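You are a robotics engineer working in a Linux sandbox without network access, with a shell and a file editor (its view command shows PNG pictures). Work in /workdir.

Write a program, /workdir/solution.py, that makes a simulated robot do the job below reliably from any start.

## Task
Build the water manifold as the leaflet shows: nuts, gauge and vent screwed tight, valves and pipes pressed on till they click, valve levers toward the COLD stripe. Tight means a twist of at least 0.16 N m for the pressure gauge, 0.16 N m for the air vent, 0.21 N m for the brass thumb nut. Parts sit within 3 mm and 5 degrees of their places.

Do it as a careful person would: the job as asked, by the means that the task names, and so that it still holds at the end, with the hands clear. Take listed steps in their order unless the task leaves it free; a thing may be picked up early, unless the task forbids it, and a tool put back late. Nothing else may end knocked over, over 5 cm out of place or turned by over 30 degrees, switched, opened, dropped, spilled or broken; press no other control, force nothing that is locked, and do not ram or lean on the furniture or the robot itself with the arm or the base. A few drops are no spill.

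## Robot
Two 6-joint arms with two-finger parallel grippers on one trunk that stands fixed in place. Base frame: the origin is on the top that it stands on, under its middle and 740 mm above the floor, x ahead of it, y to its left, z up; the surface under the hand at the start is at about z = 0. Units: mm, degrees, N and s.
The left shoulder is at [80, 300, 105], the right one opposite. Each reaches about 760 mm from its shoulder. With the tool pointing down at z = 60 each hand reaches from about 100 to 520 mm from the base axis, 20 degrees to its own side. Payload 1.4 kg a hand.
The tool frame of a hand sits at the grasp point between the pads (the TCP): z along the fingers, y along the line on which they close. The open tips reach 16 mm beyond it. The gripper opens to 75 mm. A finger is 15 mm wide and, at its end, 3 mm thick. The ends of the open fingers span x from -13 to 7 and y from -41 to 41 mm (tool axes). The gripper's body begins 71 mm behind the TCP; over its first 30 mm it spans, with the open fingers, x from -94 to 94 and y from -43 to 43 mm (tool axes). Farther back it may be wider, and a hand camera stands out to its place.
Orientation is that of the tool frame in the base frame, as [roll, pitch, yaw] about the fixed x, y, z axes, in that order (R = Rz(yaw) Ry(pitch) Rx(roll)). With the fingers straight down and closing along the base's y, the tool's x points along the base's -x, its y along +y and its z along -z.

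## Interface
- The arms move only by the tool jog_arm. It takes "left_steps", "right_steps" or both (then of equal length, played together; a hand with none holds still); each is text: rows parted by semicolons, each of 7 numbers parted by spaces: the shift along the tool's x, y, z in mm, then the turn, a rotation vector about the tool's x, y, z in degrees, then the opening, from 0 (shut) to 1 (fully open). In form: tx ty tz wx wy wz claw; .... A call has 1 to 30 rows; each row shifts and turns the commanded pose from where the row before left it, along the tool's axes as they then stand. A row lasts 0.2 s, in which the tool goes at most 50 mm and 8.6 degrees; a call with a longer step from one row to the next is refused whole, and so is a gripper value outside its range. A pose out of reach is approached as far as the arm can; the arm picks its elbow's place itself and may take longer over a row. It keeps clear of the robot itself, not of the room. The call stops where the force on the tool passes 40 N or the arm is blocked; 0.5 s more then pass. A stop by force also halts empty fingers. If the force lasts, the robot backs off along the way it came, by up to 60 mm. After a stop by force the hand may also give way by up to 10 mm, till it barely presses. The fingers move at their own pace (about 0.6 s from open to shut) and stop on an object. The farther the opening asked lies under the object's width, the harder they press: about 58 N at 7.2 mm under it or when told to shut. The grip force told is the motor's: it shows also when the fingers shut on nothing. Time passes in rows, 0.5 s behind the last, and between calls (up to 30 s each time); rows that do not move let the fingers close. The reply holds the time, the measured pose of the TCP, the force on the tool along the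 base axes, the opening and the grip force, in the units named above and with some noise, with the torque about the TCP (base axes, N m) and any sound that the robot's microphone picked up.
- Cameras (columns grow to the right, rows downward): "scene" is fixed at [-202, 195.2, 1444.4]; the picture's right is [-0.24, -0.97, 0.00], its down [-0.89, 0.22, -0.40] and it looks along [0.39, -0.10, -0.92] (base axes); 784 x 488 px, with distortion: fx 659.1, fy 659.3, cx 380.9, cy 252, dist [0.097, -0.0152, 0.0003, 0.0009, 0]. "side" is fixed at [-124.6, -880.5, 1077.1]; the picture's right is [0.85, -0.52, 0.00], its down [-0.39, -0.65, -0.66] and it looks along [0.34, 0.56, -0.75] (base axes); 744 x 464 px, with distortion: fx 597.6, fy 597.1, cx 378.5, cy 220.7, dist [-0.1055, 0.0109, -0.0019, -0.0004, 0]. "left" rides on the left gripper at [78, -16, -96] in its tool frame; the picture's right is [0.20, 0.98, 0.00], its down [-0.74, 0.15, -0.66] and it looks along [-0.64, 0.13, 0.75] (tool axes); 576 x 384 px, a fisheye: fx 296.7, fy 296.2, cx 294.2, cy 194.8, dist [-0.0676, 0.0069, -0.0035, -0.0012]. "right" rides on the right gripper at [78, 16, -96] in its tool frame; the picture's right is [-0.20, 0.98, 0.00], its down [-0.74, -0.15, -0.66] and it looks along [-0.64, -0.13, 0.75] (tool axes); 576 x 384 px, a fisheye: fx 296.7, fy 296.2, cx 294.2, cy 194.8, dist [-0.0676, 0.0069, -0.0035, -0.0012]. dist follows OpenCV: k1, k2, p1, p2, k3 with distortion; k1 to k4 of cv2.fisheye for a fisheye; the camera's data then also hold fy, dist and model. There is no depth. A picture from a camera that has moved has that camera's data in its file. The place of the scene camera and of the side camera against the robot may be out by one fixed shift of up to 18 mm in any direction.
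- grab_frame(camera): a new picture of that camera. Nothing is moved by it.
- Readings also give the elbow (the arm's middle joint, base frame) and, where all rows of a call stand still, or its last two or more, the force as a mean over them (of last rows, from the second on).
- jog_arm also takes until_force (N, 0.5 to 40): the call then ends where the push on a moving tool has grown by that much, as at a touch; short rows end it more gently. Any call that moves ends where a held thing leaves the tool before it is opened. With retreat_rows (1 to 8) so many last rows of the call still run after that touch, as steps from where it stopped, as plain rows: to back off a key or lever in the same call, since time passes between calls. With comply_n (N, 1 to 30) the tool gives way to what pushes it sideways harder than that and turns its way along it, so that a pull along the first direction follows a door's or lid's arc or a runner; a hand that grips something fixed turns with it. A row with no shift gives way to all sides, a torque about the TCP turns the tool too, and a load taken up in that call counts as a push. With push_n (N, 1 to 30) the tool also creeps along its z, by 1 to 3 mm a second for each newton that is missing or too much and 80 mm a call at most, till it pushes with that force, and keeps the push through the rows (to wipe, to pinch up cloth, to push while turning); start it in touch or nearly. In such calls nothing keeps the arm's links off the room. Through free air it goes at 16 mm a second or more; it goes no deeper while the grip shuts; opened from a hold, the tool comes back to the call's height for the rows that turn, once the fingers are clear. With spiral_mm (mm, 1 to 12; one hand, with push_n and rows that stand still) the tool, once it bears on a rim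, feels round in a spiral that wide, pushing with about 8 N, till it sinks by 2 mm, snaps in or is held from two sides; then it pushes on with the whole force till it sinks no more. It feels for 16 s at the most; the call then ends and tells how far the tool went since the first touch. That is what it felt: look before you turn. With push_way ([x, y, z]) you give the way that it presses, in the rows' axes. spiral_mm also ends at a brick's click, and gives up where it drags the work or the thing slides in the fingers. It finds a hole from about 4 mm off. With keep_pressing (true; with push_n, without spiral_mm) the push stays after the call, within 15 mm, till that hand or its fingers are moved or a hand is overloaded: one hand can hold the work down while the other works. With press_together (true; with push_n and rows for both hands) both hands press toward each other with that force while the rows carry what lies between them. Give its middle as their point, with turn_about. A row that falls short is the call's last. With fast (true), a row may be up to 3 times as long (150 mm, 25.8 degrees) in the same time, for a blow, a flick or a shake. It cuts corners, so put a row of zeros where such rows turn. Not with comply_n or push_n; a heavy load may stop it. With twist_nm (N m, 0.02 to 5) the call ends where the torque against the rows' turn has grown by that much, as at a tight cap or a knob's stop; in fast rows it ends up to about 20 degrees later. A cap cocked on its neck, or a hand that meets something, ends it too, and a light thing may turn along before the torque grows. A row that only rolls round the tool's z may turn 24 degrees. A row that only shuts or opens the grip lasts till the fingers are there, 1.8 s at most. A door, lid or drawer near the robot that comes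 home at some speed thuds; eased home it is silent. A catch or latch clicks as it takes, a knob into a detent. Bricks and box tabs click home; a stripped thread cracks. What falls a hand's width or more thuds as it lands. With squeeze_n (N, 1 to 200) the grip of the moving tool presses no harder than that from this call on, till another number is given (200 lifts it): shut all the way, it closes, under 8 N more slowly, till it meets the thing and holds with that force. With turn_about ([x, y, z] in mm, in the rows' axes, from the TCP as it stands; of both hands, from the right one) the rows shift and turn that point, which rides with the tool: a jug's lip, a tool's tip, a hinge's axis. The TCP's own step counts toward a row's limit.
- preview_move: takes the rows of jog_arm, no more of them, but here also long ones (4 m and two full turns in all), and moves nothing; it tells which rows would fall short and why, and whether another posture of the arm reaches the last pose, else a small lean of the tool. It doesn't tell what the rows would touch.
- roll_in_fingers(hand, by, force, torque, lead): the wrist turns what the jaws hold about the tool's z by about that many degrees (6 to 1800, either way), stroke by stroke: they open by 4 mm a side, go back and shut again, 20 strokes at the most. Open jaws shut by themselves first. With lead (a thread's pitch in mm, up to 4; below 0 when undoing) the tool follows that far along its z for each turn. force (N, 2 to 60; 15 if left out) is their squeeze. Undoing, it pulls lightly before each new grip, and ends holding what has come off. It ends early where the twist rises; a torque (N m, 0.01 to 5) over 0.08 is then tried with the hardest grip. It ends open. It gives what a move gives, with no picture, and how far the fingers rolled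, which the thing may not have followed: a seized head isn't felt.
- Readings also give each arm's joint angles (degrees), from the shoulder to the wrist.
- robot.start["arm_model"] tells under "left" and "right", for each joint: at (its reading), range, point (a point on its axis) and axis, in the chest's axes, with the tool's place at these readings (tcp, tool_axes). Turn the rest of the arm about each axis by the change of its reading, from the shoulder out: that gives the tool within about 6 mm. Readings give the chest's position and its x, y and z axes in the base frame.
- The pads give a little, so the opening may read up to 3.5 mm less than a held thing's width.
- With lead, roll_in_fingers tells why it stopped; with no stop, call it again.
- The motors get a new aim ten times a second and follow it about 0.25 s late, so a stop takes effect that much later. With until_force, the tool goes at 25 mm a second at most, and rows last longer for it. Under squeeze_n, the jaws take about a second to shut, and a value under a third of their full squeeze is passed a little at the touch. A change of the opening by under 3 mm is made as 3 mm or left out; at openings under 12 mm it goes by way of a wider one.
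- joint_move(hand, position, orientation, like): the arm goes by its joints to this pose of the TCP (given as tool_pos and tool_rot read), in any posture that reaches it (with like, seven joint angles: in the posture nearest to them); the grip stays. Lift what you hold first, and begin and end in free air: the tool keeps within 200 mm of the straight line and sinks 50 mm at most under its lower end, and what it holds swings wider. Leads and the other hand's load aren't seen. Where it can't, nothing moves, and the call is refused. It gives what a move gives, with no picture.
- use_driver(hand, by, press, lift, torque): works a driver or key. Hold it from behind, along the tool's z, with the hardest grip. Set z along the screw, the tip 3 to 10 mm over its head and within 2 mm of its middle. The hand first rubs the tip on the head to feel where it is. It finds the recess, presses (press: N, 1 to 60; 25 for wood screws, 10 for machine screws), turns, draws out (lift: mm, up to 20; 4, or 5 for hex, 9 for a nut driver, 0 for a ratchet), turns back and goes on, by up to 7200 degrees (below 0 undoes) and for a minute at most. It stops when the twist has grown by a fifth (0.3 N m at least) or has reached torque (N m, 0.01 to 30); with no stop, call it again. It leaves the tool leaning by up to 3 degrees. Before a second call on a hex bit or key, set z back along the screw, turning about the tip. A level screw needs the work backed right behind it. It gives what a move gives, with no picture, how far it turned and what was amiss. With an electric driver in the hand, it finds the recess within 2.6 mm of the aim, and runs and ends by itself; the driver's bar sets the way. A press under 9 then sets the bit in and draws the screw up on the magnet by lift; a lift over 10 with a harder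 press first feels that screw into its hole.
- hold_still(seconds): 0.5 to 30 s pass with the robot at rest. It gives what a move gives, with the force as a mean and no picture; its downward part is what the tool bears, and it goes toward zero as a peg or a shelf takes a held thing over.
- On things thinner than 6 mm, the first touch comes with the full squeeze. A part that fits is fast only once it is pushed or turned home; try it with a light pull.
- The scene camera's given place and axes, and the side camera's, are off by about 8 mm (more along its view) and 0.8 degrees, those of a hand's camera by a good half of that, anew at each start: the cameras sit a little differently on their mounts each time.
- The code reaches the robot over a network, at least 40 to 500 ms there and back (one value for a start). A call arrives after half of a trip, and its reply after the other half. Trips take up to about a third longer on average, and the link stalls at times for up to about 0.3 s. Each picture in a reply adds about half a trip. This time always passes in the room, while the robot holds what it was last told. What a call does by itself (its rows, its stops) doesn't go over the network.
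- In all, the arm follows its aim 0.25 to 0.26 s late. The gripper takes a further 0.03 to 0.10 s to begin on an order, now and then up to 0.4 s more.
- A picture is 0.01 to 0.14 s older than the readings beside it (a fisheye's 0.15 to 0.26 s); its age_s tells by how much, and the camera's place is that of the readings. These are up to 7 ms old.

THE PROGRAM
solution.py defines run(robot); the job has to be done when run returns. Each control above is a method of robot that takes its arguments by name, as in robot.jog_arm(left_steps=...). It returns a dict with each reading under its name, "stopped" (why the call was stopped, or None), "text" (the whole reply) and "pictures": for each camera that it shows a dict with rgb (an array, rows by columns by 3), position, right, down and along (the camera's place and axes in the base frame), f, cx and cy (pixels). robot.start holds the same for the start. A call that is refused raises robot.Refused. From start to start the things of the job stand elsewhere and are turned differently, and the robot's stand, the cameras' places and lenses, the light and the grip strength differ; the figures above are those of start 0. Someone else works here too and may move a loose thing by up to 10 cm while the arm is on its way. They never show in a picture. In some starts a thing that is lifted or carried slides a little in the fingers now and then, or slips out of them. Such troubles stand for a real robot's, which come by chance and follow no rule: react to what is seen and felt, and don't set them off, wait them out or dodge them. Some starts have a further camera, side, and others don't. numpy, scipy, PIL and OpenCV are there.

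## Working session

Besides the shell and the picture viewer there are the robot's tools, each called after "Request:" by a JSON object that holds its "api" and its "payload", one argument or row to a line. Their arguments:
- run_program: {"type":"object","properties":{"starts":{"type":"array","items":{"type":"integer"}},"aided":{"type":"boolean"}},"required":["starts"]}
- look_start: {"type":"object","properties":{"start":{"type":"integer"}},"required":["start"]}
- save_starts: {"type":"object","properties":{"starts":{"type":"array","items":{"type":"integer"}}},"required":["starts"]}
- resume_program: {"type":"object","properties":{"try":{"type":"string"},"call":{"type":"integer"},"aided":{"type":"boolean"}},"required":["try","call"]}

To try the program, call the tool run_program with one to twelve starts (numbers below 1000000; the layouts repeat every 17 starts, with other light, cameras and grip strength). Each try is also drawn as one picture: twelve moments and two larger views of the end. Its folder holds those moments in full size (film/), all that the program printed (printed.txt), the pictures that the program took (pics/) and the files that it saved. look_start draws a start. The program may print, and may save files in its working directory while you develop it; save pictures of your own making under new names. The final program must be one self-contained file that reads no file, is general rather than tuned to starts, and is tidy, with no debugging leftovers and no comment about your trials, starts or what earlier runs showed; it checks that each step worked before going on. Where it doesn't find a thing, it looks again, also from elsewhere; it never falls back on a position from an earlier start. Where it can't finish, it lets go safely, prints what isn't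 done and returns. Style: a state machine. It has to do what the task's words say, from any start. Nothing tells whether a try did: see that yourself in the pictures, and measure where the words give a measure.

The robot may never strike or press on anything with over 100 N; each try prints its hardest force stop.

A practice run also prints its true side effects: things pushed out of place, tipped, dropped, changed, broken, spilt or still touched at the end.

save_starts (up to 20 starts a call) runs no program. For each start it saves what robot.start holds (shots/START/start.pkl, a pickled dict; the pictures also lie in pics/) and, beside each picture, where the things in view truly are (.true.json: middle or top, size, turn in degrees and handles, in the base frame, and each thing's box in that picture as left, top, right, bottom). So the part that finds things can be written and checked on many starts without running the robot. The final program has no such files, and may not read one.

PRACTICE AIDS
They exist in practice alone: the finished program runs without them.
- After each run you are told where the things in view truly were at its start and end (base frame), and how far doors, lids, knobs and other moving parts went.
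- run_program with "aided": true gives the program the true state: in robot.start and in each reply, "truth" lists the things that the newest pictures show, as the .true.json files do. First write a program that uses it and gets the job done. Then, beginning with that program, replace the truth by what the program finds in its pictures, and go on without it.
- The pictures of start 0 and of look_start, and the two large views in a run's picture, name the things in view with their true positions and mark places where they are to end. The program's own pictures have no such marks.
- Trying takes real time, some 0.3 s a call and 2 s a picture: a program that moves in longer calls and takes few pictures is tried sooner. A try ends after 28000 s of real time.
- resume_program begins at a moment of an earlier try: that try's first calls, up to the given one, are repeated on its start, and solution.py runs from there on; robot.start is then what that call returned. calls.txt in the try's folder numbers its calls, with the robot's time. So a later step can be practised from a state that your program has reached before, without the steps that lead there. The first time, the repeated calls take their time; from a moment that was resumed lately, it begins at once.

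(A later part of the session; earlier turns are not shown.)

Request:
{"api": "run_program", "payload": {
  "starts": [85,86,87,88,89,90,91,92,93,94,95,96],
  "aided": true
}}

```text
start 85: the program ran to its end; ended at 1898 s after 865 calls; force stops 0; side effects: none; picture: runs/016_start85/film.png
truly, at the start (base frame, mm): manifold backplate middle [319.0, 36.0, 34.0], turned -92.0 degrees; red banded manifold bar middle [351.0, 292.0, 27.0], turned 1.0 degrees; blue banded manifold bar middle [465.0, 353.0, 27.0], turned -3.0 degrees; clamp bar middle [350.0, 573.0, 10.0], turned -142.0 degrees; clamp bar middle [462.0, 120.0, 6.0], turned -22.0 degrees; brass thumb nut middle [609.0, 419.0, 7.0], turned -86.0 degrees; brass thumb nut middle [497.0, 91.0, 7.0], turned 31.0 degrees; pressure gauge middle [318.0, -234.0, 18.0], turned -51.0 degrees; air vent middle [337.0, -370.0, 15.0], turned 118.0 degrees; red shutoff valve middle [484.0, 1.0, 11.0], turned 99.0 degrees; red shutoff valve middle [498.0, -78.0, 11.0], turned 36.0 degrees; red shutoff valve middle [543.0, -433.0, 11.0], turned 8.0 degrees; blue shutoff valve middle [246.0, -237.0, 11.0], turned 174.0 degrees; blue shutoff valve middle [137.0, -49.0, 11.0], turned -108.0 degrees; blue shutoff valve middle [254.0, -477.0, 11.0], turned 13.0 degrees; red pipe tail middle [439.0, -195.0, 48.0], turned -90.0 degrees
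truly, at the end (base frame, mm): manifold backplate middle [318.0, 36.0, 34.0], turned -92.0 degrees; red banded manifold bar middle [355.0, 25.0, 41.0], turned -92.0 degrees; blue banded manifold bar middle [280.0, 28.0, 41.0], turned -93.0 degrees; clamp bar middle [323.0, 164.0, 48.0], turned -93.0 degrees; clamp bar middle [314.0, -92.0, 48.0], turned -93.0 degrees; brass thumb nut middle [313.0, -91.0, 61.0], turned -93.0 degrees; brass thumb nut middle [324.0, 164.0, 61.0], turned -138.0 degrees; pressure gauge middle [277.0, -47.0, 66.0], turned 10.0 degrees; air vent middle [352.0, -50.0, 76.0], turned -46.0 degrees; red shutoff valve middle [348.0, 6.0, 76.0], turned -92.0 degrees; red shutoff valve middle [350.0, 62.0, 76.0], turned -92.0 degrees; red shutoff valve middle [353.0, 118.0, 76.0], turned -92.0 degrees; blue shutoff valve middle [278.0, 121.0, 76.0], turned -92.0 degrees; blue shutoff valve middle [273.0, 10.0, 76.0], turned -94.0 degrees; blue shutoff valve middle [276.0, 65.0, 76.0], turned -92.0 degrees; red pipe tail middle [354.0, 6.0, 123.0], turned -63.0 degrees

start 86: the program ran to its end; ended at 1974 s after 991 calls; force stops 0; side effects: none; picture: runs/016_start86/film.png
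truly, at the start (base frame, mm): manifold backplate middle [301.0, 95.0, 34.0], turned -89.0 degrees; red banded manifold bar middle [435.0, 344.0, 27.0], turned -1.0 degrees; blue banded manifold bar middle [462.0, 414.0, 27.0], turned 0.0 degrees; clamp bar middle [422.0, 560.0, 17.0], turned 136.0 degrees; clamp bar middle [481.0, 234.0, 6.0], turned 163.0 degrees; brass thumb nut middle [301.0, 599.0, 7.0], turned -146.0 degrees; brass thumb nut middle [653.0, 512.0, 7.0], turned 95.0 degrees; pressure gauge middle [191.0, -301.0, 18.0], turned 116.0 degrees; air vent middle [485.0, -205.0, 23.0], turned 152.0 degrees; red shutoff valve middle [205.0, -146.0, 11.0], turned -115.0 degrees; red shutoff valve middle [138.0, 111.0, 11.0], turned 69.0 degrees; red shutoff valve middle [578.0, -236.0, 11.0], turned -101.0 degrees; blue shutoff valve middle [471.0, 63.0, 11.0], turned -53.0 degrees; blue shutoff valve middle [478.0, -73.0, 11.0], turned -90.0 degrees; blue shutoff valve middle [504.0, -4.0, 11.0], turned 95.0 degrees; red pipe tail middle [439.0, -145.0, 48.0], turned -90.0 degrees
truly, at the end (base frame, mm): manifold backplate middle [301.0, 95.0, 34.0], turned -89.0 degrees; red banded manifold bar middle [338.0, 86.0, 41.0], turned -89.0 degrees; blue banded manifold bar middle [263.0, 85.0, 41.0], turned -89.0 degrees; clamp bar middle [304.0, -33.0, 48.0], turned -89.0 degrees; clamp bar middle [298.0, 223.0, 48.0], turned -89.0 degrees; brass thumb nut middle [299.0, 223.0, 61.0], turned 144.0 degrees; brass thumb nut middle [303.0, -33.0, 61.0], turned 67.0 degrees; pressure gauge middle [264.0, 10.0, 66.0], turned -112.0 degrees; air vent middle [340.0, 11.0, 76.0], turned -78.0 degrees; red shutoff valve middle [330.0, 179.0, 76.0], turned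 -89.0 degrees; red shutoff valve middle [331.0, 123.0, 76.0], turned -90.0 degrees; red shutoff valve middle [332.0, 67.0, 76.0], turned -88.0 degrees; blue shutoff valve middle [255.0, 178.0, 76.0], turned -88.0 degrees; blue shutoff valve middle [256.0, 122.0, 76.0], turned -89.0 degrees; blue shutoff valve middle [257.0, 66.0, 76.0], turned -89.0 degrees; red pipe tail middle [339.0, 67.0, 123.0], turned -58.0 degrees

start 87: the program ran to its end; ended at 1623 s after 803 calls; force stops 0; side effects: none; picture: runs/016_start87/film.png
truly, at the start (base frame, mm): manifold backplate middle [325.0, 50.0, 34.0], turned -90.0 degrees; red banded manifold bar middle [423.0, 296.0, 27.0], turned 0.0 degrees; blue banded manifold bar middle [445.0, 362.0, 27.0], turned -3.0 degrees; clamp bar middle [289.0, 609.0, 18.0], turned 88.0 degrees; clamp bar middle [173.0, 212.0, 6.0], turned -37.0 degrees; brass thumb nut middle [265.0, 616.0, 7.0], turned -153.0 degrees; brass thumb nut middle [466.0, 453.0, 7.0], turned -94.0 degrees; pressure gauge middle [260.0, -171.0, 18.0], turned -128.0 degrees; air vent middle [511.0, -207.0, 17.0], turned -11.0 degrees; red shutoff valve middle [131.0, 41.0, 11.0], turned -1.0 degrees; red shutoff valve middle [453.0, 73.0, 11.0], turned -141.0 degrees; red shutoff valve middle [306.0, -302.0, 11.0], turned 119.0 degrees; blue shutoff valve middle [505.0, -90.0, 11.0], turned -131.0 degrees; blue shutoff valve middle [331.0, -448.0, 11.0], turned 23.0 degrees; blue shutoff valve middle [152.0, -291.0, 11.0], turned 126.0 degrees; red pipe tail middle [439.0, -195.0, 48.0], turned -90.0 degrees
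truly, at the end (base frame, mm): manifold backplate middle [325.0, 50.0, 34.0], turned -90.0 degrees; red banded manifold bar middle [362.0, 59.0, 41.0], turned 90.0 degrees; blue banded manifold bar middle [287.0, 41.0, 41.0], turned -90.0 degrees; clamp bar middle [324.0, -78.0, 48.0], turned 90.0 degrees; clamp bar middle [324.0, 178.0, 48.0], turned 90.0 degrees; brass thumb nut middle [325.0, -78.0, 61.0], turned 146.0 degrees; brass thumb nut middle [325.0, 178.0, 61.0], turned 44.0 degrees; pressure gauge middle [287.0, -34.0, 66.0], turned 62.0 degrees; air vent middle [280.0, -387.0, 28.0], turned 160.0 degrees; red shutoff valve middle [131.0, 41.0, 11.0], turned -1.0 degrees; red shutoff valve middle [453.0, 73.0, 11.0], turned -141.0 degrees; red shutoff valve middle [306.0, -302.0, 11.0], turned 119.0 degrees; blue shutoff valve middle [505.0, -90.0, 11.0], turned -131.0 degrees; blue shutoff valve middle [331.0, -448.0, 11.0], turned 23.0 degrees; blue shutoff valve middle [152.0, -291.0, 11.0], turned 126.0 degrees; red pipe tail middle [439.0, -195.0, 48.0], turned -90.0 degrees

start 88: the program ran to its end; ended at 2098 s after 990 calls; force stops 0; side effects: none; picture: runs/016_start88/film.png
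truly, at the start (base frame, mm): manifold backplate middle [320.0, -328.0, 34.0], turned 179.0 degrees; red banded manifold bar middle [196.0, -129.0, 27.0], turned 167.0 degrees; blue banded manifold bar middle [311.0, -22.0, 27.0], turned 6.0 degrees; clamp bar middle [402.0, 208.0, 16.0], turned -102.0 degrees; clamp bar middle [519.0, 133.0, 6.0], turned 157.0 degrees; brass thumb nut middle [218.0, 91.0, 7.0], turned -115.0 degrees; brass thumb nut middle [367.0, 225.0, 7.0], turned 18.0 degrees; pressure gauge middle [462.0, -632.0, 26.0], turned -174.0 degrees; air vent middle [371.0, -466.0, 15.0], turned -74.0 degrees; red shutoff valve middle [415.0, -813.0, 11.0], turned 123.0 degrees; red shutoff valve middle [215.0, -478.0, 11.0], turned -24.0 degrees; red shutoff valve middle [560.0, -777.0, 11.0], turned -41.0 degrees; blue shutoff valve middle [188.0, -772.0, 11.0], turned -172.0 degrees; blue shutoff valve middle [173.0, -648.0, 11.0], turned -114.0 degrees; blue shutoff valve middle [601.0, -537.0, 11.0], turned 84.0 degrees; red pipe tail middle [418.0, -543.0, 48.0], turned -91.0 degrees
truly, at the end (base frame, mm): manifold backplate middle [321.0, -327.0, 34.0], turned 179.0 degrees; red banded manifold bar middle [310.0, -364.0, 41.0], turned 179.0 degrees; blue banded manifold bar middle [312.0, -290.0, 41.0], turned 179.0 degrees; clamp bar middle [448.0, -330.0, 48.0], turned -1.0 degrees; clamp bar middle [192.0, -324.0, 48.0], turned 178.0 degrees; brass thumb nut middle [449.0, -330.0, 61.0], turned 10.0 degrees; brass thumb nut middle [193.0, -325.0, 61.0], turned 111.0 degrees; pressure gauge middle [237.0, -288.0, 66.0], turned 167.0 degrees; air vent middle [235.0, -363.0, 76.0], turned 133.0 degrees; red shutoff valve middle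 [347.0, -359.0, 76.0], turned 180.0 degrees; red shutoff valve middle [403.0, -360.0, 76.0], turned 180.0 degrees; red shutoff valve middle [563.0, -809.0, 11.0], turned -17.0 degrees; blue shutoff valve middle [188.0, -772.0, 11.0], turned -172.0 degrees; blue shutoff valve middle [173.0, -648.0, 11.0], turned -114.0 degrees; blue shutoff valve middle [601.0, -537.0, 11.0], turned 84.0 degrees; red pipe tail middle [418.0, -543.0, 48.0], turned -91.0 degrees

start 89: the program ran to its end; ended at 1939 s after 975 calls; force stops 0; side effects: none; picture: runs/016_start89/film.png
truly, at the start (base frame, mm): manifold backplate middle [330.0, 104.0, 34.0], turned -89.0 degrees; red banded manifold bar middle [338.0, 350.0, 27.0], turned -9.0 degrees; blue banded manifold bar middle [580.0, 478.0, 27.0], turned 20.0 degrees; clamp bar middle [159.0, 475.0, 6.0], turned -155.0 degrees; clamp bar middle [293.0, 613.0, 6.0], turned -70.0 degrees; brass thumb nut middle [526.0, 241.0, 7.0], turned 172.0 degrees; brass thumb nut middle [470.0, 249.0, 7.0], turned -98.0 degrees; pressure gauge middle [164.0, -387.0, 18.0], turned -160.0 degrees; air vent middle [393.0, -399.0, 15.0], turned 96.0 degrees; red shutoff valve middle [518.0, 149.0, 11.0], turned -33.0 degrees; red shutoff valve middle [104.0, 37.0, 11.0], turned 101.0 degrees; red shutoff valve middle [512.0, 48.0, 11.0], turned 33.0 degrees; blue shutoff valve middle [225.0, -147.0, 11.0], turned 99.0 degrees; blue shutoff valve middle [143.0, -199.0, 11.0], turned 117.0 degrees; blue shutoff valve middle [170.0, -275.0, 11.0], turned 62.0 degrees; red pipe tail middle [439.0, -145.0, 48.0], turned -90.0 degrees
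truly, at the end (base frame, mm): manifold backplate middle [330.0, 104.0, 34.0], turned -89.0 degrees; red banded manifold bar middle [367.0, 95.0, 41.0], turned -89.0 degrees; blue banded manifold bar middle [292.0, 93.0, 41.0], turned -89.0 degrees; clamp bar middle [332.0, -25.0, 48.0], turned 91.0 degrees; clamp bar middle [329.0, 231.0, 48.0], turned -89.0 degrees; brass thumb nut middle [333.0, -24.0, 61.0], turned 1.0 degrees; brass thumb nut middle [328.0, 232.0, 61.0], turned 85.0 degrees; pressure gauge middle [294.0, 18.0, 66.0], turned -17.0 degrees; air vent middle [369.0, 21.0, 76.0], turned -11.0 degrees; red shutoff valve middle [360.0, 132.0, 76.0], turned -88.0 degrees; red shutoff valve middle [359.0, 188.0, 76.0], turned -88.0 degrees; red shutoff valve middle [362.0, 76.0, 76.0], turned -88.0 degrees; blue shutoff valve middle [287.0, 74.0, 76.0], turned -88.0 degrees; blue shutoff valve middle [286.0, 130.0, 76.0], turned -91.0 degrees; blue shutoff valve middle [284.0, 186.0, 76.0], turned -88.0 degrees; red pipe tail middle [368.0, 76.0, 123.0], turned -58.0 degrees

start 90: the program ran to its end; ended at 1948 s after 944 calls; force stops 0; side effects: none; picture: runs/016_start90/film.png
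truly, at the start (base frame, mm): manifold backplate middle [380.0, 117.0, 34.0], turned -66.0 degrees; red banded manifold bar middle [357.0, 349.0, 27.0], turned -1.0 degrees; blue banded manifold bar middle [399.0, 405.0, 27.0], turned 0.0 degrees; clamp bar middle [547.0, 468.0, 6.0], turned -65.0 degrees; clamp bar middle [102.0, 528.0, 6.0], turned -178.0 degrees; brass thumb nut middle [393.0, 588.0, 7.0], turned 146.0 degrees; brass thumb nut middle [209.0, 298.0, 7.0], turned -93.0 degrees; pressure gauge middle [552.0, -159.0, 18.0], turned -39.0 degrees; air vent middle [513.0, -289.0, 15.0], turned 38.0 degrees; red shutoff valve middle [629.0, -230.0, 11.0], turned -20.0 degrees; red shutoff valve middle [396.0, -402.0, 11.0], turned 81.0 degrees; red shutoff valve middle [312.0, -396.0, 11.0], turned 36.0 degrees; blue shutoff valve middle [319.0, -116.0, 11.0], turned -122.0 degrees; blue shutoff valve middle [285.0, -294.0, 11.0], turned -120.0 degrees; blue shutoff valve middle [282.0, -195.0, 11.0], turned 136.0 degrees; red pipe tail middle [439.0, -145.0, 48.0], turned -90.0 degrees
truly, at the end (base frame, mm): manifold backplate middle [380.0, 117.0, 34.0], turned -66.0 degrees; red banded manifold bar middle [418.0, 124.0, 41.0], turned -66.0 degrees; blue banded manifold bar middle [350.0, 94.0, 41.0], turned -66.0 degrees; clamp bar middle [329.0, 234.0, 48.0], turned -67.0 degrees; clamp bar middle [432.0, 0.0, 48.0], turned -66.0 degrees; brass thumb nut middle [328.0, 234.0, 61.0], turned 88.0 degrees; brass thumb nut middle [432.0, 0.0, 61.0], turned 1.0 degrees; pressure gauge middle [380.0, 26.0, 66.0], turned 77.0 degrees; air vent middle [448.0, 55.0, 76.0], turned -134.0 degrees; red shutoff valve middle [397.0, 155.0, 76.0], turned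 -67.0 degrees; red shutoff valve middle [374.0, 206.0, 76.0], turned -66.0 degrees; red shutoff valve middle [420.0, 104.0, 76.0], turned -66.0 degrees; blue shutoff valve middle [306.0, 177.0, 76.0], turned -65.0 degrees; blue shutoff valve middle [351.0, 74.0, 76.0], turned -66.0 degrees; blue shutoff valve middle [329.0, 125.0, 76.0], turned -66.0 degrees; red pipe tail middle [402.0, 158.0, 123.0], turned -82.0 degrees

start 91: the program ran to its end; ended at 1877 s after 908 calls; force stops 0; side effects: none; picture: runs/016_start91/film.png
truly, at the start (base frame, mm): manifold backplate middle [325.0, 100.0, 34.0], turned -90.0 degrees; red banded manifold bar middle [448.0, 356.0, 27.0], turned 0.0 degrees; blue banded manifold bar middle [396.0, 412.0, 27.0], turned 1.0 degrees; clamp bar middle [464.0, 471.0, 6.0], turned 92.0 degrees; clamp bar middle [311.0, 577.0, 19.0], turned 175.0 degrees; brass thumb nut middle [626.0, 410.0, 7.0], turned 73.0 degrees; brass thumb nut middle [381.0, 610.0, 7.0], turned -17.0 degrees; pressure gauge middle [529.0, -200.0, 18.0], turned -145.0 degrees; air vent middle [478.0, -272.0, 23.0], turned -164.0 degrees; red shutoff valve middle [607.0, -270.0, 11.0], turned 157.0 degrees; red shutoff valve middle [283.0, -231.0, 11.0], turned -149.0 degrees; red shutoff valve middle [168.0, 128.0, 11.0], turned 70.0 degrees; blue shutoff valve middle [543.0, -277.0, 11.0], turned -12.0 degrees; blue shutoff valve middle [472.0, -76.0, 11.0], turned -82.0 degrees; blue shutoff valve middle [158.0, -118.0, 11.0], turned 86.0 degrees; red pipe tail middle [439.0, -145.0, 48.0], turned -90.0 degrees
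truly, at the end (base frame, mm): manifold backplate middle [325.0, 100.0, 34.0], turned -90.0 degrees; red banded manifold bar middle [363.0, 90.0, 41.0], turned -90.0 degrees; blue banded manifold bar middle [287.0, 92.0, 41.0], turned -90.0 degrees; clamp bar middle [324.0, -28.0, 48.0], turned 89.0 degrees; clamp bar middle [325.0, 228.0, 48.0], turned 89.0 degrees; brass thumb nut middle [325.0, -28.0, 61.0], turned 33.0 degrees; brass thumb nut middle [325.0, 228.0, 61.0], turned -65.0 degrees; pressure gauge middle [287.0, 17.0, 66.0], turned 118.0 degrees; air vent middle [362.0, 15.0, 76.0], turned 130.0 degrees; red shutoff valve middle [356.0, 71.0, 76.0], turned -91.0 degrees; red shutoff valve middle [357.0, 183.0, 76.0], turned -91.0 degrees; red shutoff valve middle [357.0, 127.0, 76.0], turned -90.0 degrees; blue shutoff valve middle [281.0, 129.0, 76.0], turned -91.0 degrees; blue shutoff valve middle [281.0, 73.0, 76.0], turned -91.0 degrees; blue shutoff valve middle [282.0, 185.0, 76.0], turned -90.0 degrees; red pipe tail middle [363.0, 71.0, 123.0], turned -60.0 degrees

start 92: the program ran to its end; ended at 1688 s after 880 calls; force stops 0; side effects: none; picture: runs/016_start92/film.png
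truly, at the start (base frame, mm): manifold backplate middle [335.0, -190.0, 34.0], turned -177.0 degrees; red banded manifold bar middle [261.0, 136.0, 27.0], turned 176.0 degrees; blue banded manifold bar middle [358.0, 209.0, 27.0], turned 1.0 degrees; clamp bar middle [399.0, 390.0, 6.0], turned 89.0 degrees; clamp bar middle [214.0, 274.0, 15.0], turned 67.0 degrees; brass thumb nut middle [429.0, 310.0, 7.0], turned 66.0 degrees; brass thumb nut middle [227.0, 50.0, 7.0], turned 173.0 degrees; pressure gauge middle [532.0, -364.0, 18.0], turned 24.0 degrees; air vent middle [473.0, -629.0, 15.0], turned -41.0 degrees; red shutoff valve middle [396.0, -676.0, 11.0], turned -172.0 degrees; red shutoff valve middle [656.0, -555.0, 11.0], turned 127.0 degrees; red shutoff valve middle [281.0, -579.0, 11.0], turned -176.0 degrees; blue shutoff valve middle [203.0, -34.0, 11.0], turned -142.0 degrees; blue shutoff valve middle [206.0, -432.0, 11.0], turned -19.0 degrees; blue shutoff valve middle [609.0, -365.0, 11.0], turned 48.0 degrees; red pipe tail middle [419.0, -355.0, 48.0], turned -87.0 degrees
truly, at the end (base frame, mm): manifold backplate middle [334.0, -189.0, 34.0], turned -176.0 degrees; red banded manifold bar middle [328.0, -227.0, 41.0], turned -176.0 degrees; blue banded manifold bar middle [324.0, -152.0, 41.0], turned -177.0 degrees; clamp bar middle [207.0, -197.0, 48.0], turned 3.0 degrees; clamp bar middle [463.0, -181.0, 48.0], turned 4.0 degrees; brass thumb nut middle [207.0, -197.0, 61.0], turned 11.0 degrees; brass thumb nut middle [462.0, -181.0, 61.0], turned 174.0 degrees; pressure gauge middle [249.0, -156.0, 66.0], turned 78.0 degrees; air vent middle [253.0, -231.0, 76.0], turned -69.0 degrees; red shutoff valve middle [365.0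, -218.0, 76.0], turned -176.0 degrees; red shutoff valve middle [309.0, -222.0, 76.0], turned -176.0 degrees; red shutoff valve middle [420.0, -215.0, 76.0], turned -176.0 degrees; blue shutoff valve middle [360.0, -143.0, 76.0], turned -177.0 degrees; blue shutoff valve middle [416.0, -140.0, 76.0], turned -176.0 degrees; blue shutoff valve middle [304.0, -147.0, 76.0], turned -175.0 degrees; red pipe tail middle [421.0, -221.0, 123.0], turned -71.0 degrees

start 93: the program ran to its end; ended at 1982 s after 1141 calls; force stops 0; side effects: none; picture: runs/016_start93/film.png
truly, at the start (base frame, mm): manifold backplate middle [165.0, 30.0, 34.0], turned 92.0 degrees; red banded manifold bar middle [293.0, 245.0, 27.0], turned 175.0 degrees; blue banded manifold bar middle [399.0, 305.0, 27.0], turned 0.0 degrees; clamp bar middle [397.0, 497.0, 6.0], turned -92.0 degrees; clamp bar middle [451.0, 410.0, 11.0], turned 176.0 degrees; brass thumb nut middle [119.0, 397.0, 7.0], turned 58.0 degrees; brass thumb nut middle [481.0, 404.0, 7.0], turned -69.0 degrees; pressure gauge middle [544.0, -365.0, 18.0], turned 145.0 degrees; air vent middle [335.0, -427.0, 15.0], turned -39.0 degrees; red shutoff valve middle [295.0, -227.0, 11.0], turned 33.0 degrees; red shutoff valve middle [230.0, -424.0, 11.0], turned -119.0 degrees; red shutoff valve middle [207.0, -333.0, 11.0], turned 127.0 degrees; blue shutoff valve middle [584.0, -244.0, 11.0], turned 117.0 degrees; blue shutoff valve middle [393.0, -124.0, 11.0], turned 69.0 degrees; blue shutoff valve middle [632.0, -347.0, 11.0], turned 14.0 degrees; red pipe tail middle [439.0, -245.0, 48.0], turned -90.0 degrees
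truly, at the end (base frame, mm): manifold backplate middle [166.0, 30.0, 34.0], turned 91.0 degrees; red banded manifold bar middle [129.0, 37.0, 41.0], turned 92.0 degrees; blue banded manifold bar middle [204.0, 39.0, 41.0], turned 91.0 degrees; clamp bar middle [162.0, 158.0, 48.0], turned -89.0 degrees; clamp bar middle [169.0, -98.0, 48.0], turned 91.0 degrees; brass thumb nut middle [163.0, 158.0, 61.0], turned 125.0 degrees; brass thumb nut middle [170.0, -98.0, 61.0], turned -164.0 degrees; pressure gauge middle [202.0, 114.0, 66.0], turned 67.0 degrees; air vent middle [127.0, 112.0, 76.0], turned 106.0 degrees; red shutoff valve middle [136.0, 0.0, 76.0], turned 90.0 degrees; red shutoff valve middle [138.0, -56.0, 76.0], turned 92.0 degrees; red shutoff valve middle [135.0, 56.0, 76.0], turned 91.0 degrees; blue shutoff valve middle [210.0, 58.0, 76.0], turned 92.0 degrees; blue shutoff valve middle [212.0, -54.0, 76.0], turned 91.0 degrees; blue shutoff valve middle [211.0, 2.0, 76.0], turned 92.0 degrees; red pipe tail middle [128.0, 56.0, 123.0], turned -15.0 degrees

start 94: the program ran to its end; ended at 2048 s after 1085 calls; force stops 0; side effects: none; picture: runs/016_start94/film.png
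truly, at the start (base frame, mm): manifold backplate middle [272.0, 107.0, 34.0], turned 88.0 degrees; red banded manifold bar middle [165.0, 604.0, 27.0], turned 178.0 degrees; blue banded manifold bar middle [291.0, 347.0, 27.0], turned 8.0 degrees; clamp bar middle [296.0, 495.0, 22.0], turned -106.0 degrees; clamp bar middle [475.0, 528.0, 11.0], turned 90.0 degrees; brass thumb nut middle [439.0, 561.0, 7.0], turned 39.0 degrees; brass thumb nut middle [393.0, 416.0, 7.0], turned -86.0 degrees; pressure gauge middle [634.0, -102.0, 18.0], turned 161.0 degrees; air vent middle [105.0, -173.0, 15.0], turned -162.0 degrees; red shutoff valve middle [575.0, -217.0, 11.0], turned 64.0 degrees; red shutoff valve middle [166.0, -186.0, 11.0], turned -109.0 degrees; red shutoff valve middle [407.0, 156.0, 11.0], turned -160.0 degrees; blue shutoff valve middle [425.0, 1.0, 11.0], turned 176.0 degrees; blue shutoff valve middle [445.0, -75.0, 11.0], turned -70.0 degrees; blue shutoff valve middle [192.0, -285.0, 11.0], turned -105.0 degrees; red pipe tail middle [439.0, -145.0, 48.0], turned -90.0 degrees
truly, at the end (base frame, mm): manifold backplate middle [273.0, 106.0, 34.0], turned 88.0 degrees; red banded manifold bar middle [236.0, 115.0, 41.0], turned 88.0 degrees; blue banded manifold bar middle [310.0, 113.0, 41.0], turned 88.0 degrees; clamp bar middle [278.0, 234.0, 48.0], turned -92.0 degrees; clamp bar middle [269.0, -22.0, 48.0], turned -92.0 degrees; brass thumb nut middle [269.0, -22.0, 61.0], turned 149.0 degrees; brass thumb nut middle [277.0, 234.0, 61.0], turned 50.0 degrees; pressure gauge middle [313.0, 188.0, 66.0], turned 49.0 degrees; air vent middle [239.0, 190.0, 76.0], turned -161.0 degrees; red shutoff valve middle [241.0, 78.0, 76.0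], turned 88.0 degrees; red shutoff valve middle [239.0, 22.0, 76.0], turned 87.0 degrees; red shutoff valve middle [243.0, 134.0, 76.0], turned 88.0 degrees; blue shutoff valve middle [314.0, 20.0, 76.0], turned 88.0 degrees; blue shutoff valve middle [316.0, 76.0, 76.0], turned 89.0 degrees; blue shutoff valve middle [317.0, 132.0, 76.0], turned 89.0 degrees; red pipe tail middle [233.0, 22.0, 123.0], turned -47.0 degrees

start 95: the program ran to its end; ended at 1984 s after 1111 calls; force stops 0; side effects: none; picture: runs/016_start95/film.png
truly, at the start (base frame, mm): manifold backplate middle [278.0, 193.0, 34.0], turned 111.0 degrees; red banded manifold bar middle [463.0, 449.0, 27.0], turned 0.0 degrees; blue banded manifold bar middle [348.0, 515.0, 27.0], turned -3.0 degrees; clamp bar middle [500.0, 625.0, 6.0], turned 91.0 degrees; clamp bar middle [208.0, 704.0, 15.0], turned -103.0 degrees; brass thumb nut middle [236.0, 730.0, 7.0], turned 124.0 degrees; brass thumb nut middle [476.0, 365.0, 7.0], turned -15.0 degrees; pressure gauge middle [561.0, -106.0, 18.0], turned 44.0 degrees; air vent middle [472.0, 62.0, 15.0], turned -63.0 degrees; red shutoff valve middle [481.0, 195.0, 11.0], turned 5.0 degrees; red shutoff valve middle [296.0, -83.0, 11.0], turned -146.0 degrees; red shutoff valve middle [536.0, -180.0, 11.0], turned 161.0 degrees; blue shutoff valve middle [301.0, -313.0, 11.0], turned 101.0 degrees; blue shutoff valve middle [55.0, -144.0, 11.0], turned -49.0 degrees; blue shutoff valve middle [217.0, -254.0, 11.0], turned -7.0 degrees; red pipe tail middle [439.0, -45.0, 48.0], turned -90.0 degrees
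truly, at the end (base frame, mm): manifold backplate middle [278.0, 193.0, 34.0], turned 111.0 degrees; red banded manifold bar middle [240.0, 189.0, 41.0], turned 111.0 degrees; blue banded manifold bar middle [310.0, 214.0, 41.0], turned 111.0 degrees; clamp bar middle [323.0, 72.0, 48.0], turned 111.0 degrees; clamp bar middle [233.0, 313.0, 48.0], turned 110.0 degrees; brass thumb nut middle [324.0, 73.0, 61.0], turned -152.0 degrees; brass thumb nut middle [233.0, 312.0, 61.0], turned 163.0 degrees; pressure gauge middle [283.0, 284.0, 66.0], turned 161.0 degrees; air vent middle [214.0, 259.0, 76.0], turned -40.0 degrees; red shutoff valve middle [259.0, 156.0, 76.0], turned 111.0 degrees; red shutoff valve middle [240.0, 209.0, 76.0], turned 111.0 degrees; red shutoff valve middle [279.0, 104.0, 76.0], turned 111.0 degrees; blue shutoff valve middle [349.0, 129.0, 76.0], turned 113.0 degrees; blue shutoff valve middle [309.0, 234.0, 76.0], turned 111.0 degrees; blue shutoff valve middle [329.0, 182.0, 76.0], turned 111.0 degrees; red pipe tail middle [273.0, 102.0, 123.0], turned -85.0 degrees

start 96: the program ran to its end; ended at 2120 s after 1081 calls; force stops 0; side effects: none; picture: runs/016_start96/film.png
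truly, at the start (base frame, mm): manifold backplate middle [353.0, 177.0, 34.0], turned -16.0 degrees; red banded manifold bar middle [454.0, 351.0, 27.0], turned 2.0 degrees; blue banded manifold bar middle [448.0, 415.0, 27.0], turned 3.0 degrees; clamp bar middle [292.0, 579.0, 6.0], turned 108.0 degrees; clamp bar middle [580.0, 515.0, 6.0], turned -26.0 degrees; brass thumb nut middle [616.0, 480.0, 7.0], turned -6.0 degrees; brass thumb nut middle [465.0, 548.0, 7.0], turned -178.0 degrees; pressure gauge middle [496.0, -66.0, 18.0], turned -90.0 degrees; air vent middle [510.0, -232.0, 16.0], turned 78.0 degrees; red shutoff valve middle [173.0, -141.0, 11.0], turned 93.0 degrees; red shutoff valve middle [538.0, -317.0, 11.0], turned 130.0 degrees; red shutoff valve middle [250.0, -223.0, 11.0], turned 64.0 degrees; blue shutoff valve middle [269.0, -35.0, 11.0], turned 57.0 degrees; blue shutoff valve middle [389.0, -52.0, 11.0], turned -112.0 degrees; blue shutoff valve middle [267.0, -146.0, 11.0], turned 147.0 degrees; red pipe tail middle [439.0, -145.0, 48.0], turned -90.0 degrees
truly, at the end (base frame, mm): manifold backplate middle [353.0, 177.0, 34.0], turned -16.0 degrees; red banded manifold bar middle [372.0, 210.0, 41.0], turned -16.0 degrees; blue banded manifold bar middle [352.0, 138.0, 41.0], turned -16.0 degrees; clamp bar middle [477.0, 142.0, 48.0], turned 164.0 degrees; clamp bar middle [230.0, 213.0, 48.0], turned 164.0 degrees; brass thumb nut middle [230.0, 212.0, 61.0], turned -156.0 degrees; brass thumb nut middle [476.0, 141.0, 61.0], turned 127.0 degrees; pressure gauge middle [424.0, 117.0, 66.0], turned 158.0 degrees; air vent middle [444.0, 189.0, 76.0], turned -100.0 degrees; red shutoff valve middle [388.0, 199.0, 76.0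], turned -17.0 degrees; red shutoff valve middle [280.0, 230.0, 76.0], turned -16.0 degrees; red shutoff valve middle [334.0, 215.0, 76.0], turned -17.0 degrees; blue shutoff valve middle [315.0, 142.0, 76.0], turned -16.0 degrees; blue shutoff valve middle [261.0, 157.0, 76.0], turned -16.0 degrees; blue shutoff valve middle [369.0, 126.0, 76.0], turned -16.0 degrees; red pipe tail middle [282.0, 236.0, 123.0], turned -23.0 degrees
```

```bash
cd /workdir && ls runs | tail -15 && wc -l src/*.py && for n in 85 86 87 88 89 90 91 92 93 94 95 96; do echo "=== $n"; grep -E '##|Not done|not done' runs/016_start$n/say.txt | cut -c1-200; tail -2 runs/016_start$n/say.txt | cut -c1-200; done
```

```text
015_start80
015_start82
015_start84
016_start85
016_start86
016_start87
016_start88
016_start89
016_start90
016_start91
016_start92
016_start93
016_start94
016_start95
016_start96
   125 src/01_geometry.py
   125 src/02_arm.py
   346 src/03_vision.py
   241 src/04_parts.py
   182 src/05_terrain.py
   314 src/06_hand.py
   179 src/07_recognition.py
   334 src/08_bench.py
   225 src/09_planning.py
   228 src/10_skills.py
   248 src/11_joints.py
   355 src/12_machine.py
  2902 total
=== 85
[277]   ## Setback the clamp is not made out 
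[550]   ## Setback the fingers did not get hold of the nut 
[1181]   ## Setback the left arm did not get there: stopped in row 4 (left hand): the held thing left the tool; the commanded pose is now the measured one 
[1897] The manifold is built.
[1897] END cpu 85 MB 205 pics 161
=== 86
[207]   ## Setback the clamp is not made out 
[221]   ## Setback the fingers did not get hold of the clamp 
[242]   ## Setback the fingers did not get hold of the clamp 
[247]   ## Setback the clamp is not made out 
[258]   ## Setback the clamp is not made out 
[260]   ## Setback the clamp is not made out 
[391]   ## Setback the clamp is not made out 
[415]   ## Setback the fingers did not get hold of the clamp 
[522]   ## Setback the nut does not go onto its seat 
[1974] The manifold is built.
[1974] END cpu 113 MB 212 pics 195
=== 87
[179]   ## Setback there is no way to grip the red bar 
[185]   ## Setback there is no way to grip the red bar 
[188]   ## Setback there is no way to grip the red bar 
[366]   ## Setback the clamp does not go onto its seat 
[391]   ## Setback the clamp does not go onto its seat 
[1029]   ## Setback the vent does not go onto its seat 
[1061]   ## Setback the vent does not go onto its seat 
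[1094]   ## Setback the vent does not go onto its seat 
[1154]   ## Setback the vent does not go onto its seat 
[1193]   ## Setback the vent does not go onto its seat 
[1197]   ## Setback the right arm did not get there: it fell short 
[1212]   ## Setback the right hand does not come to rest where it should 
[1277]   ## Setback the vent does not go onto its seat 
[1309]   ## Setback the vent does not go onto its seat 
[1348]   ## Setback the vent does not go onto its seat 
[1416]   ## Setback the vent does not go onto its seat 
[1448]   ## Setback the vent does not go onto its seat 
[1480]   ## Setback the vent does not go onto its seat 
[1538]   ## Setback the vent does not go onto its seat 
[1570]   ## Setback the vent does not go onto its seat 
[1602]   ## Setback the vent does not go onto its seat 
[1619]   ## Setback the vent gets no nearer to its seat 
[1623] Not done: the vent of panel 5 is not fitted.
[1623] Not done: the red valve of panel 6 is not fitted.
[1623] Not done: the red valve of panel 6 is not fitted.
[1623] Not done: the red valve of panel 6 is not fitted.
[1623] Not done: the blue valve of panel 7 is not fitted.
[1623] Not done: the blue valve of panel 7 is not fitted.
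[1623] Not done: the blue valve of panel 7 is not fitted.
[1623] Not done: the red pipe of panel 8 is not fitted.
[1623] Not done: the red pipe of panel 8 is not fitted.
[1623] Not done: the red pipe of panel 8 is not fitted.
[1623] Not done: the blue pipe of panel 8 is not fitted.
[1623] Not done: the blue pipe of panel 8 is not fitted.
[1623] Not done: the blue pipe of panel 8 is not fitted.
[1623] Not done: the blue pipe of panel 8 is not fitted.
[1623] END cpu 90 MB 205 pics 129
=== 88
[435]   ## Setback the right hand met something 
[464]   ## Setback the right hand met something 
[501]   ## Setback the right hand met something 
[1570]   ## Setback the right hand does not come to rest where it should 
[1656]   ## Setback the fingers did not get hold of the red valve 
[1671]   ## Setback the fingers did not get hold of the red valve 
[1806]   ## Setback there is no way to grip the red valve 
[1817]   ## Setback there is no way to grip the red valve 
[1820]   ## Setback there is no way to grip the red valve 
[1823]   ## Setback there is no way to grip the red valve 
[1826]   ## Setback there is no way to grip the red valve 
[1847]   ## Setback there is no way to grip the red valve 
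[1858]   ## Setback there is no way to grip the red valve 
[1868]   ## Setback there is no way to grip the red valve 
[1900]   ## Setback there is no way to grip the red valve 
[1909]   ## Setback there is no way to grip the red valve 
[1919]   ## Setback there is no way to grip the red valve 
[2003]   ## Setback there is no way to grip the red valve 
[2014]   ## Setback there is no way to grip the red valve 
[2024]   ## Setback there is no way to grip the red valve 
[2072]   ## Setback there is no way to grip the red valve 
[2083]   ## Setback there is no way to grip the red valve 
[2093]   ## Setback there is no way to grip the red valve 
[2098] Not done: the red valve of panel 6 is not fitted.
[2098] Not done: the blue valve of panel 7 is not fitted.
[2098] Not done: the blue valve of panel 7 is not fitted.
[2098] Not done: the blue valve of panel 7 is not fitted.
[2098] Not done: the red pipe of panel 8 is not fitted.
[2098] Not done: the red pipe of panel 8 is not fitted.
[2098] Not done: the red pipe of panel 8 is not fitted.
[2098] Not done: the blue pipe of panel 8 is not fitted.
[2098] Not done: the blue pipe of panel 8 is not fitted.
[2098] Not done: the blue pipe of panel 8 is not fitted.
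[2098] Not done: the blue pipe of panel 8 is not fitted.
[2098] END cpu 112 MB 207 pics 178
=== 89
[184]   ## Setback the fingers did not get hold of the blue bar 
[202]   ## Setback the fingers did not get hold of the blue bar 
[266]   ## Setback the fingers did not get hold of the clamp 
[296]   ## Setback the fingers did not get hold of the clamp 
[366]   ## Setback the fingers did not get hold of the clamp 
[387]   ## Setback the fingers did not get hold of the clamp 
[404]   ## Setback the fingers did not get hold of the clamp 
[608]   ## Setback the nut is not between the fingers 
[1939] The manifold is built.
[1939] END cpu 90 MB 202 pics 165
=== 90
[843]   ## Setback the right arm did not get there: stopped in row 18 (right hand): the held thing left the tool; the commanded pose is now the measured one 
[1359]   ## Setback the right arm did not get there: stopped in row 4 (right hand): the held thing left the tool; the commanded pose is now the measured one 
[1387]   ## Setback the left arm did not get there: it is out of reach 
[1388]   ## Setback the left arm would meet the robot 
[1482]   ## Setback the fingers did not get hold of the blue valve 
[1594]   ## Setback the fingers did not get hold of the blue valve 
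[1948] The manifold is built.
[1948] END cpu 112 MB 223 pics 176
=== 91
[1876] The manifold is built.
[1876] END cpu 100 MB 205 pics 164
=== 92
[195]   ## Setback the clamp is not made out 
[1688] The manifold is built.
[1688] END cpu 87 MB 204 pics 144
=== 93
[223]   ## Setback the blue bar does not go onto its seat 
[323]   ## Setback the clamp is not made out 
[812]   ## Setback the right hand does not come to rest where it should 
[1982] The manifold is built.
[1982] END cpu 95 MB 204 pics 173
=== 94
[817]   ## Setback the fingers did not get hold of the gauge 
[822]   ## Setback the gauge is not made out 
[1226]   ## Setback the right arm would meet the robot 
[1240]   ## Setback the right arm would meet the robot 
[1442]   ## Setback the right arm would meet the robot 
[1456]   ## Setback the right arm would meet the robot 
[1471]   ## Setback the right arm would meet the robot 
[1486]   ## Setback the right arm would meet the robot 
[2048] The manifold is built.
[2048] END cpu 115 MB 202 pics 188
=== 95
[1492]   ## Setback the right arm would meet the robot 
[1858]   ## Setback the right arm does not reach 
[1861]   ## Setback the right arm does not reach 
[1984] The manifold is built.
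[1984] END cpu 101 MB 205 pics 189
=== 96
[1735]   ## Setback the left arm did not get there: stopped in row 5 (left hand): the held thing left the tool; the commanded pose is now the measured one 
[2120] The manifold is built.
[2120] END cpu 107 MB 205 pics 191
```

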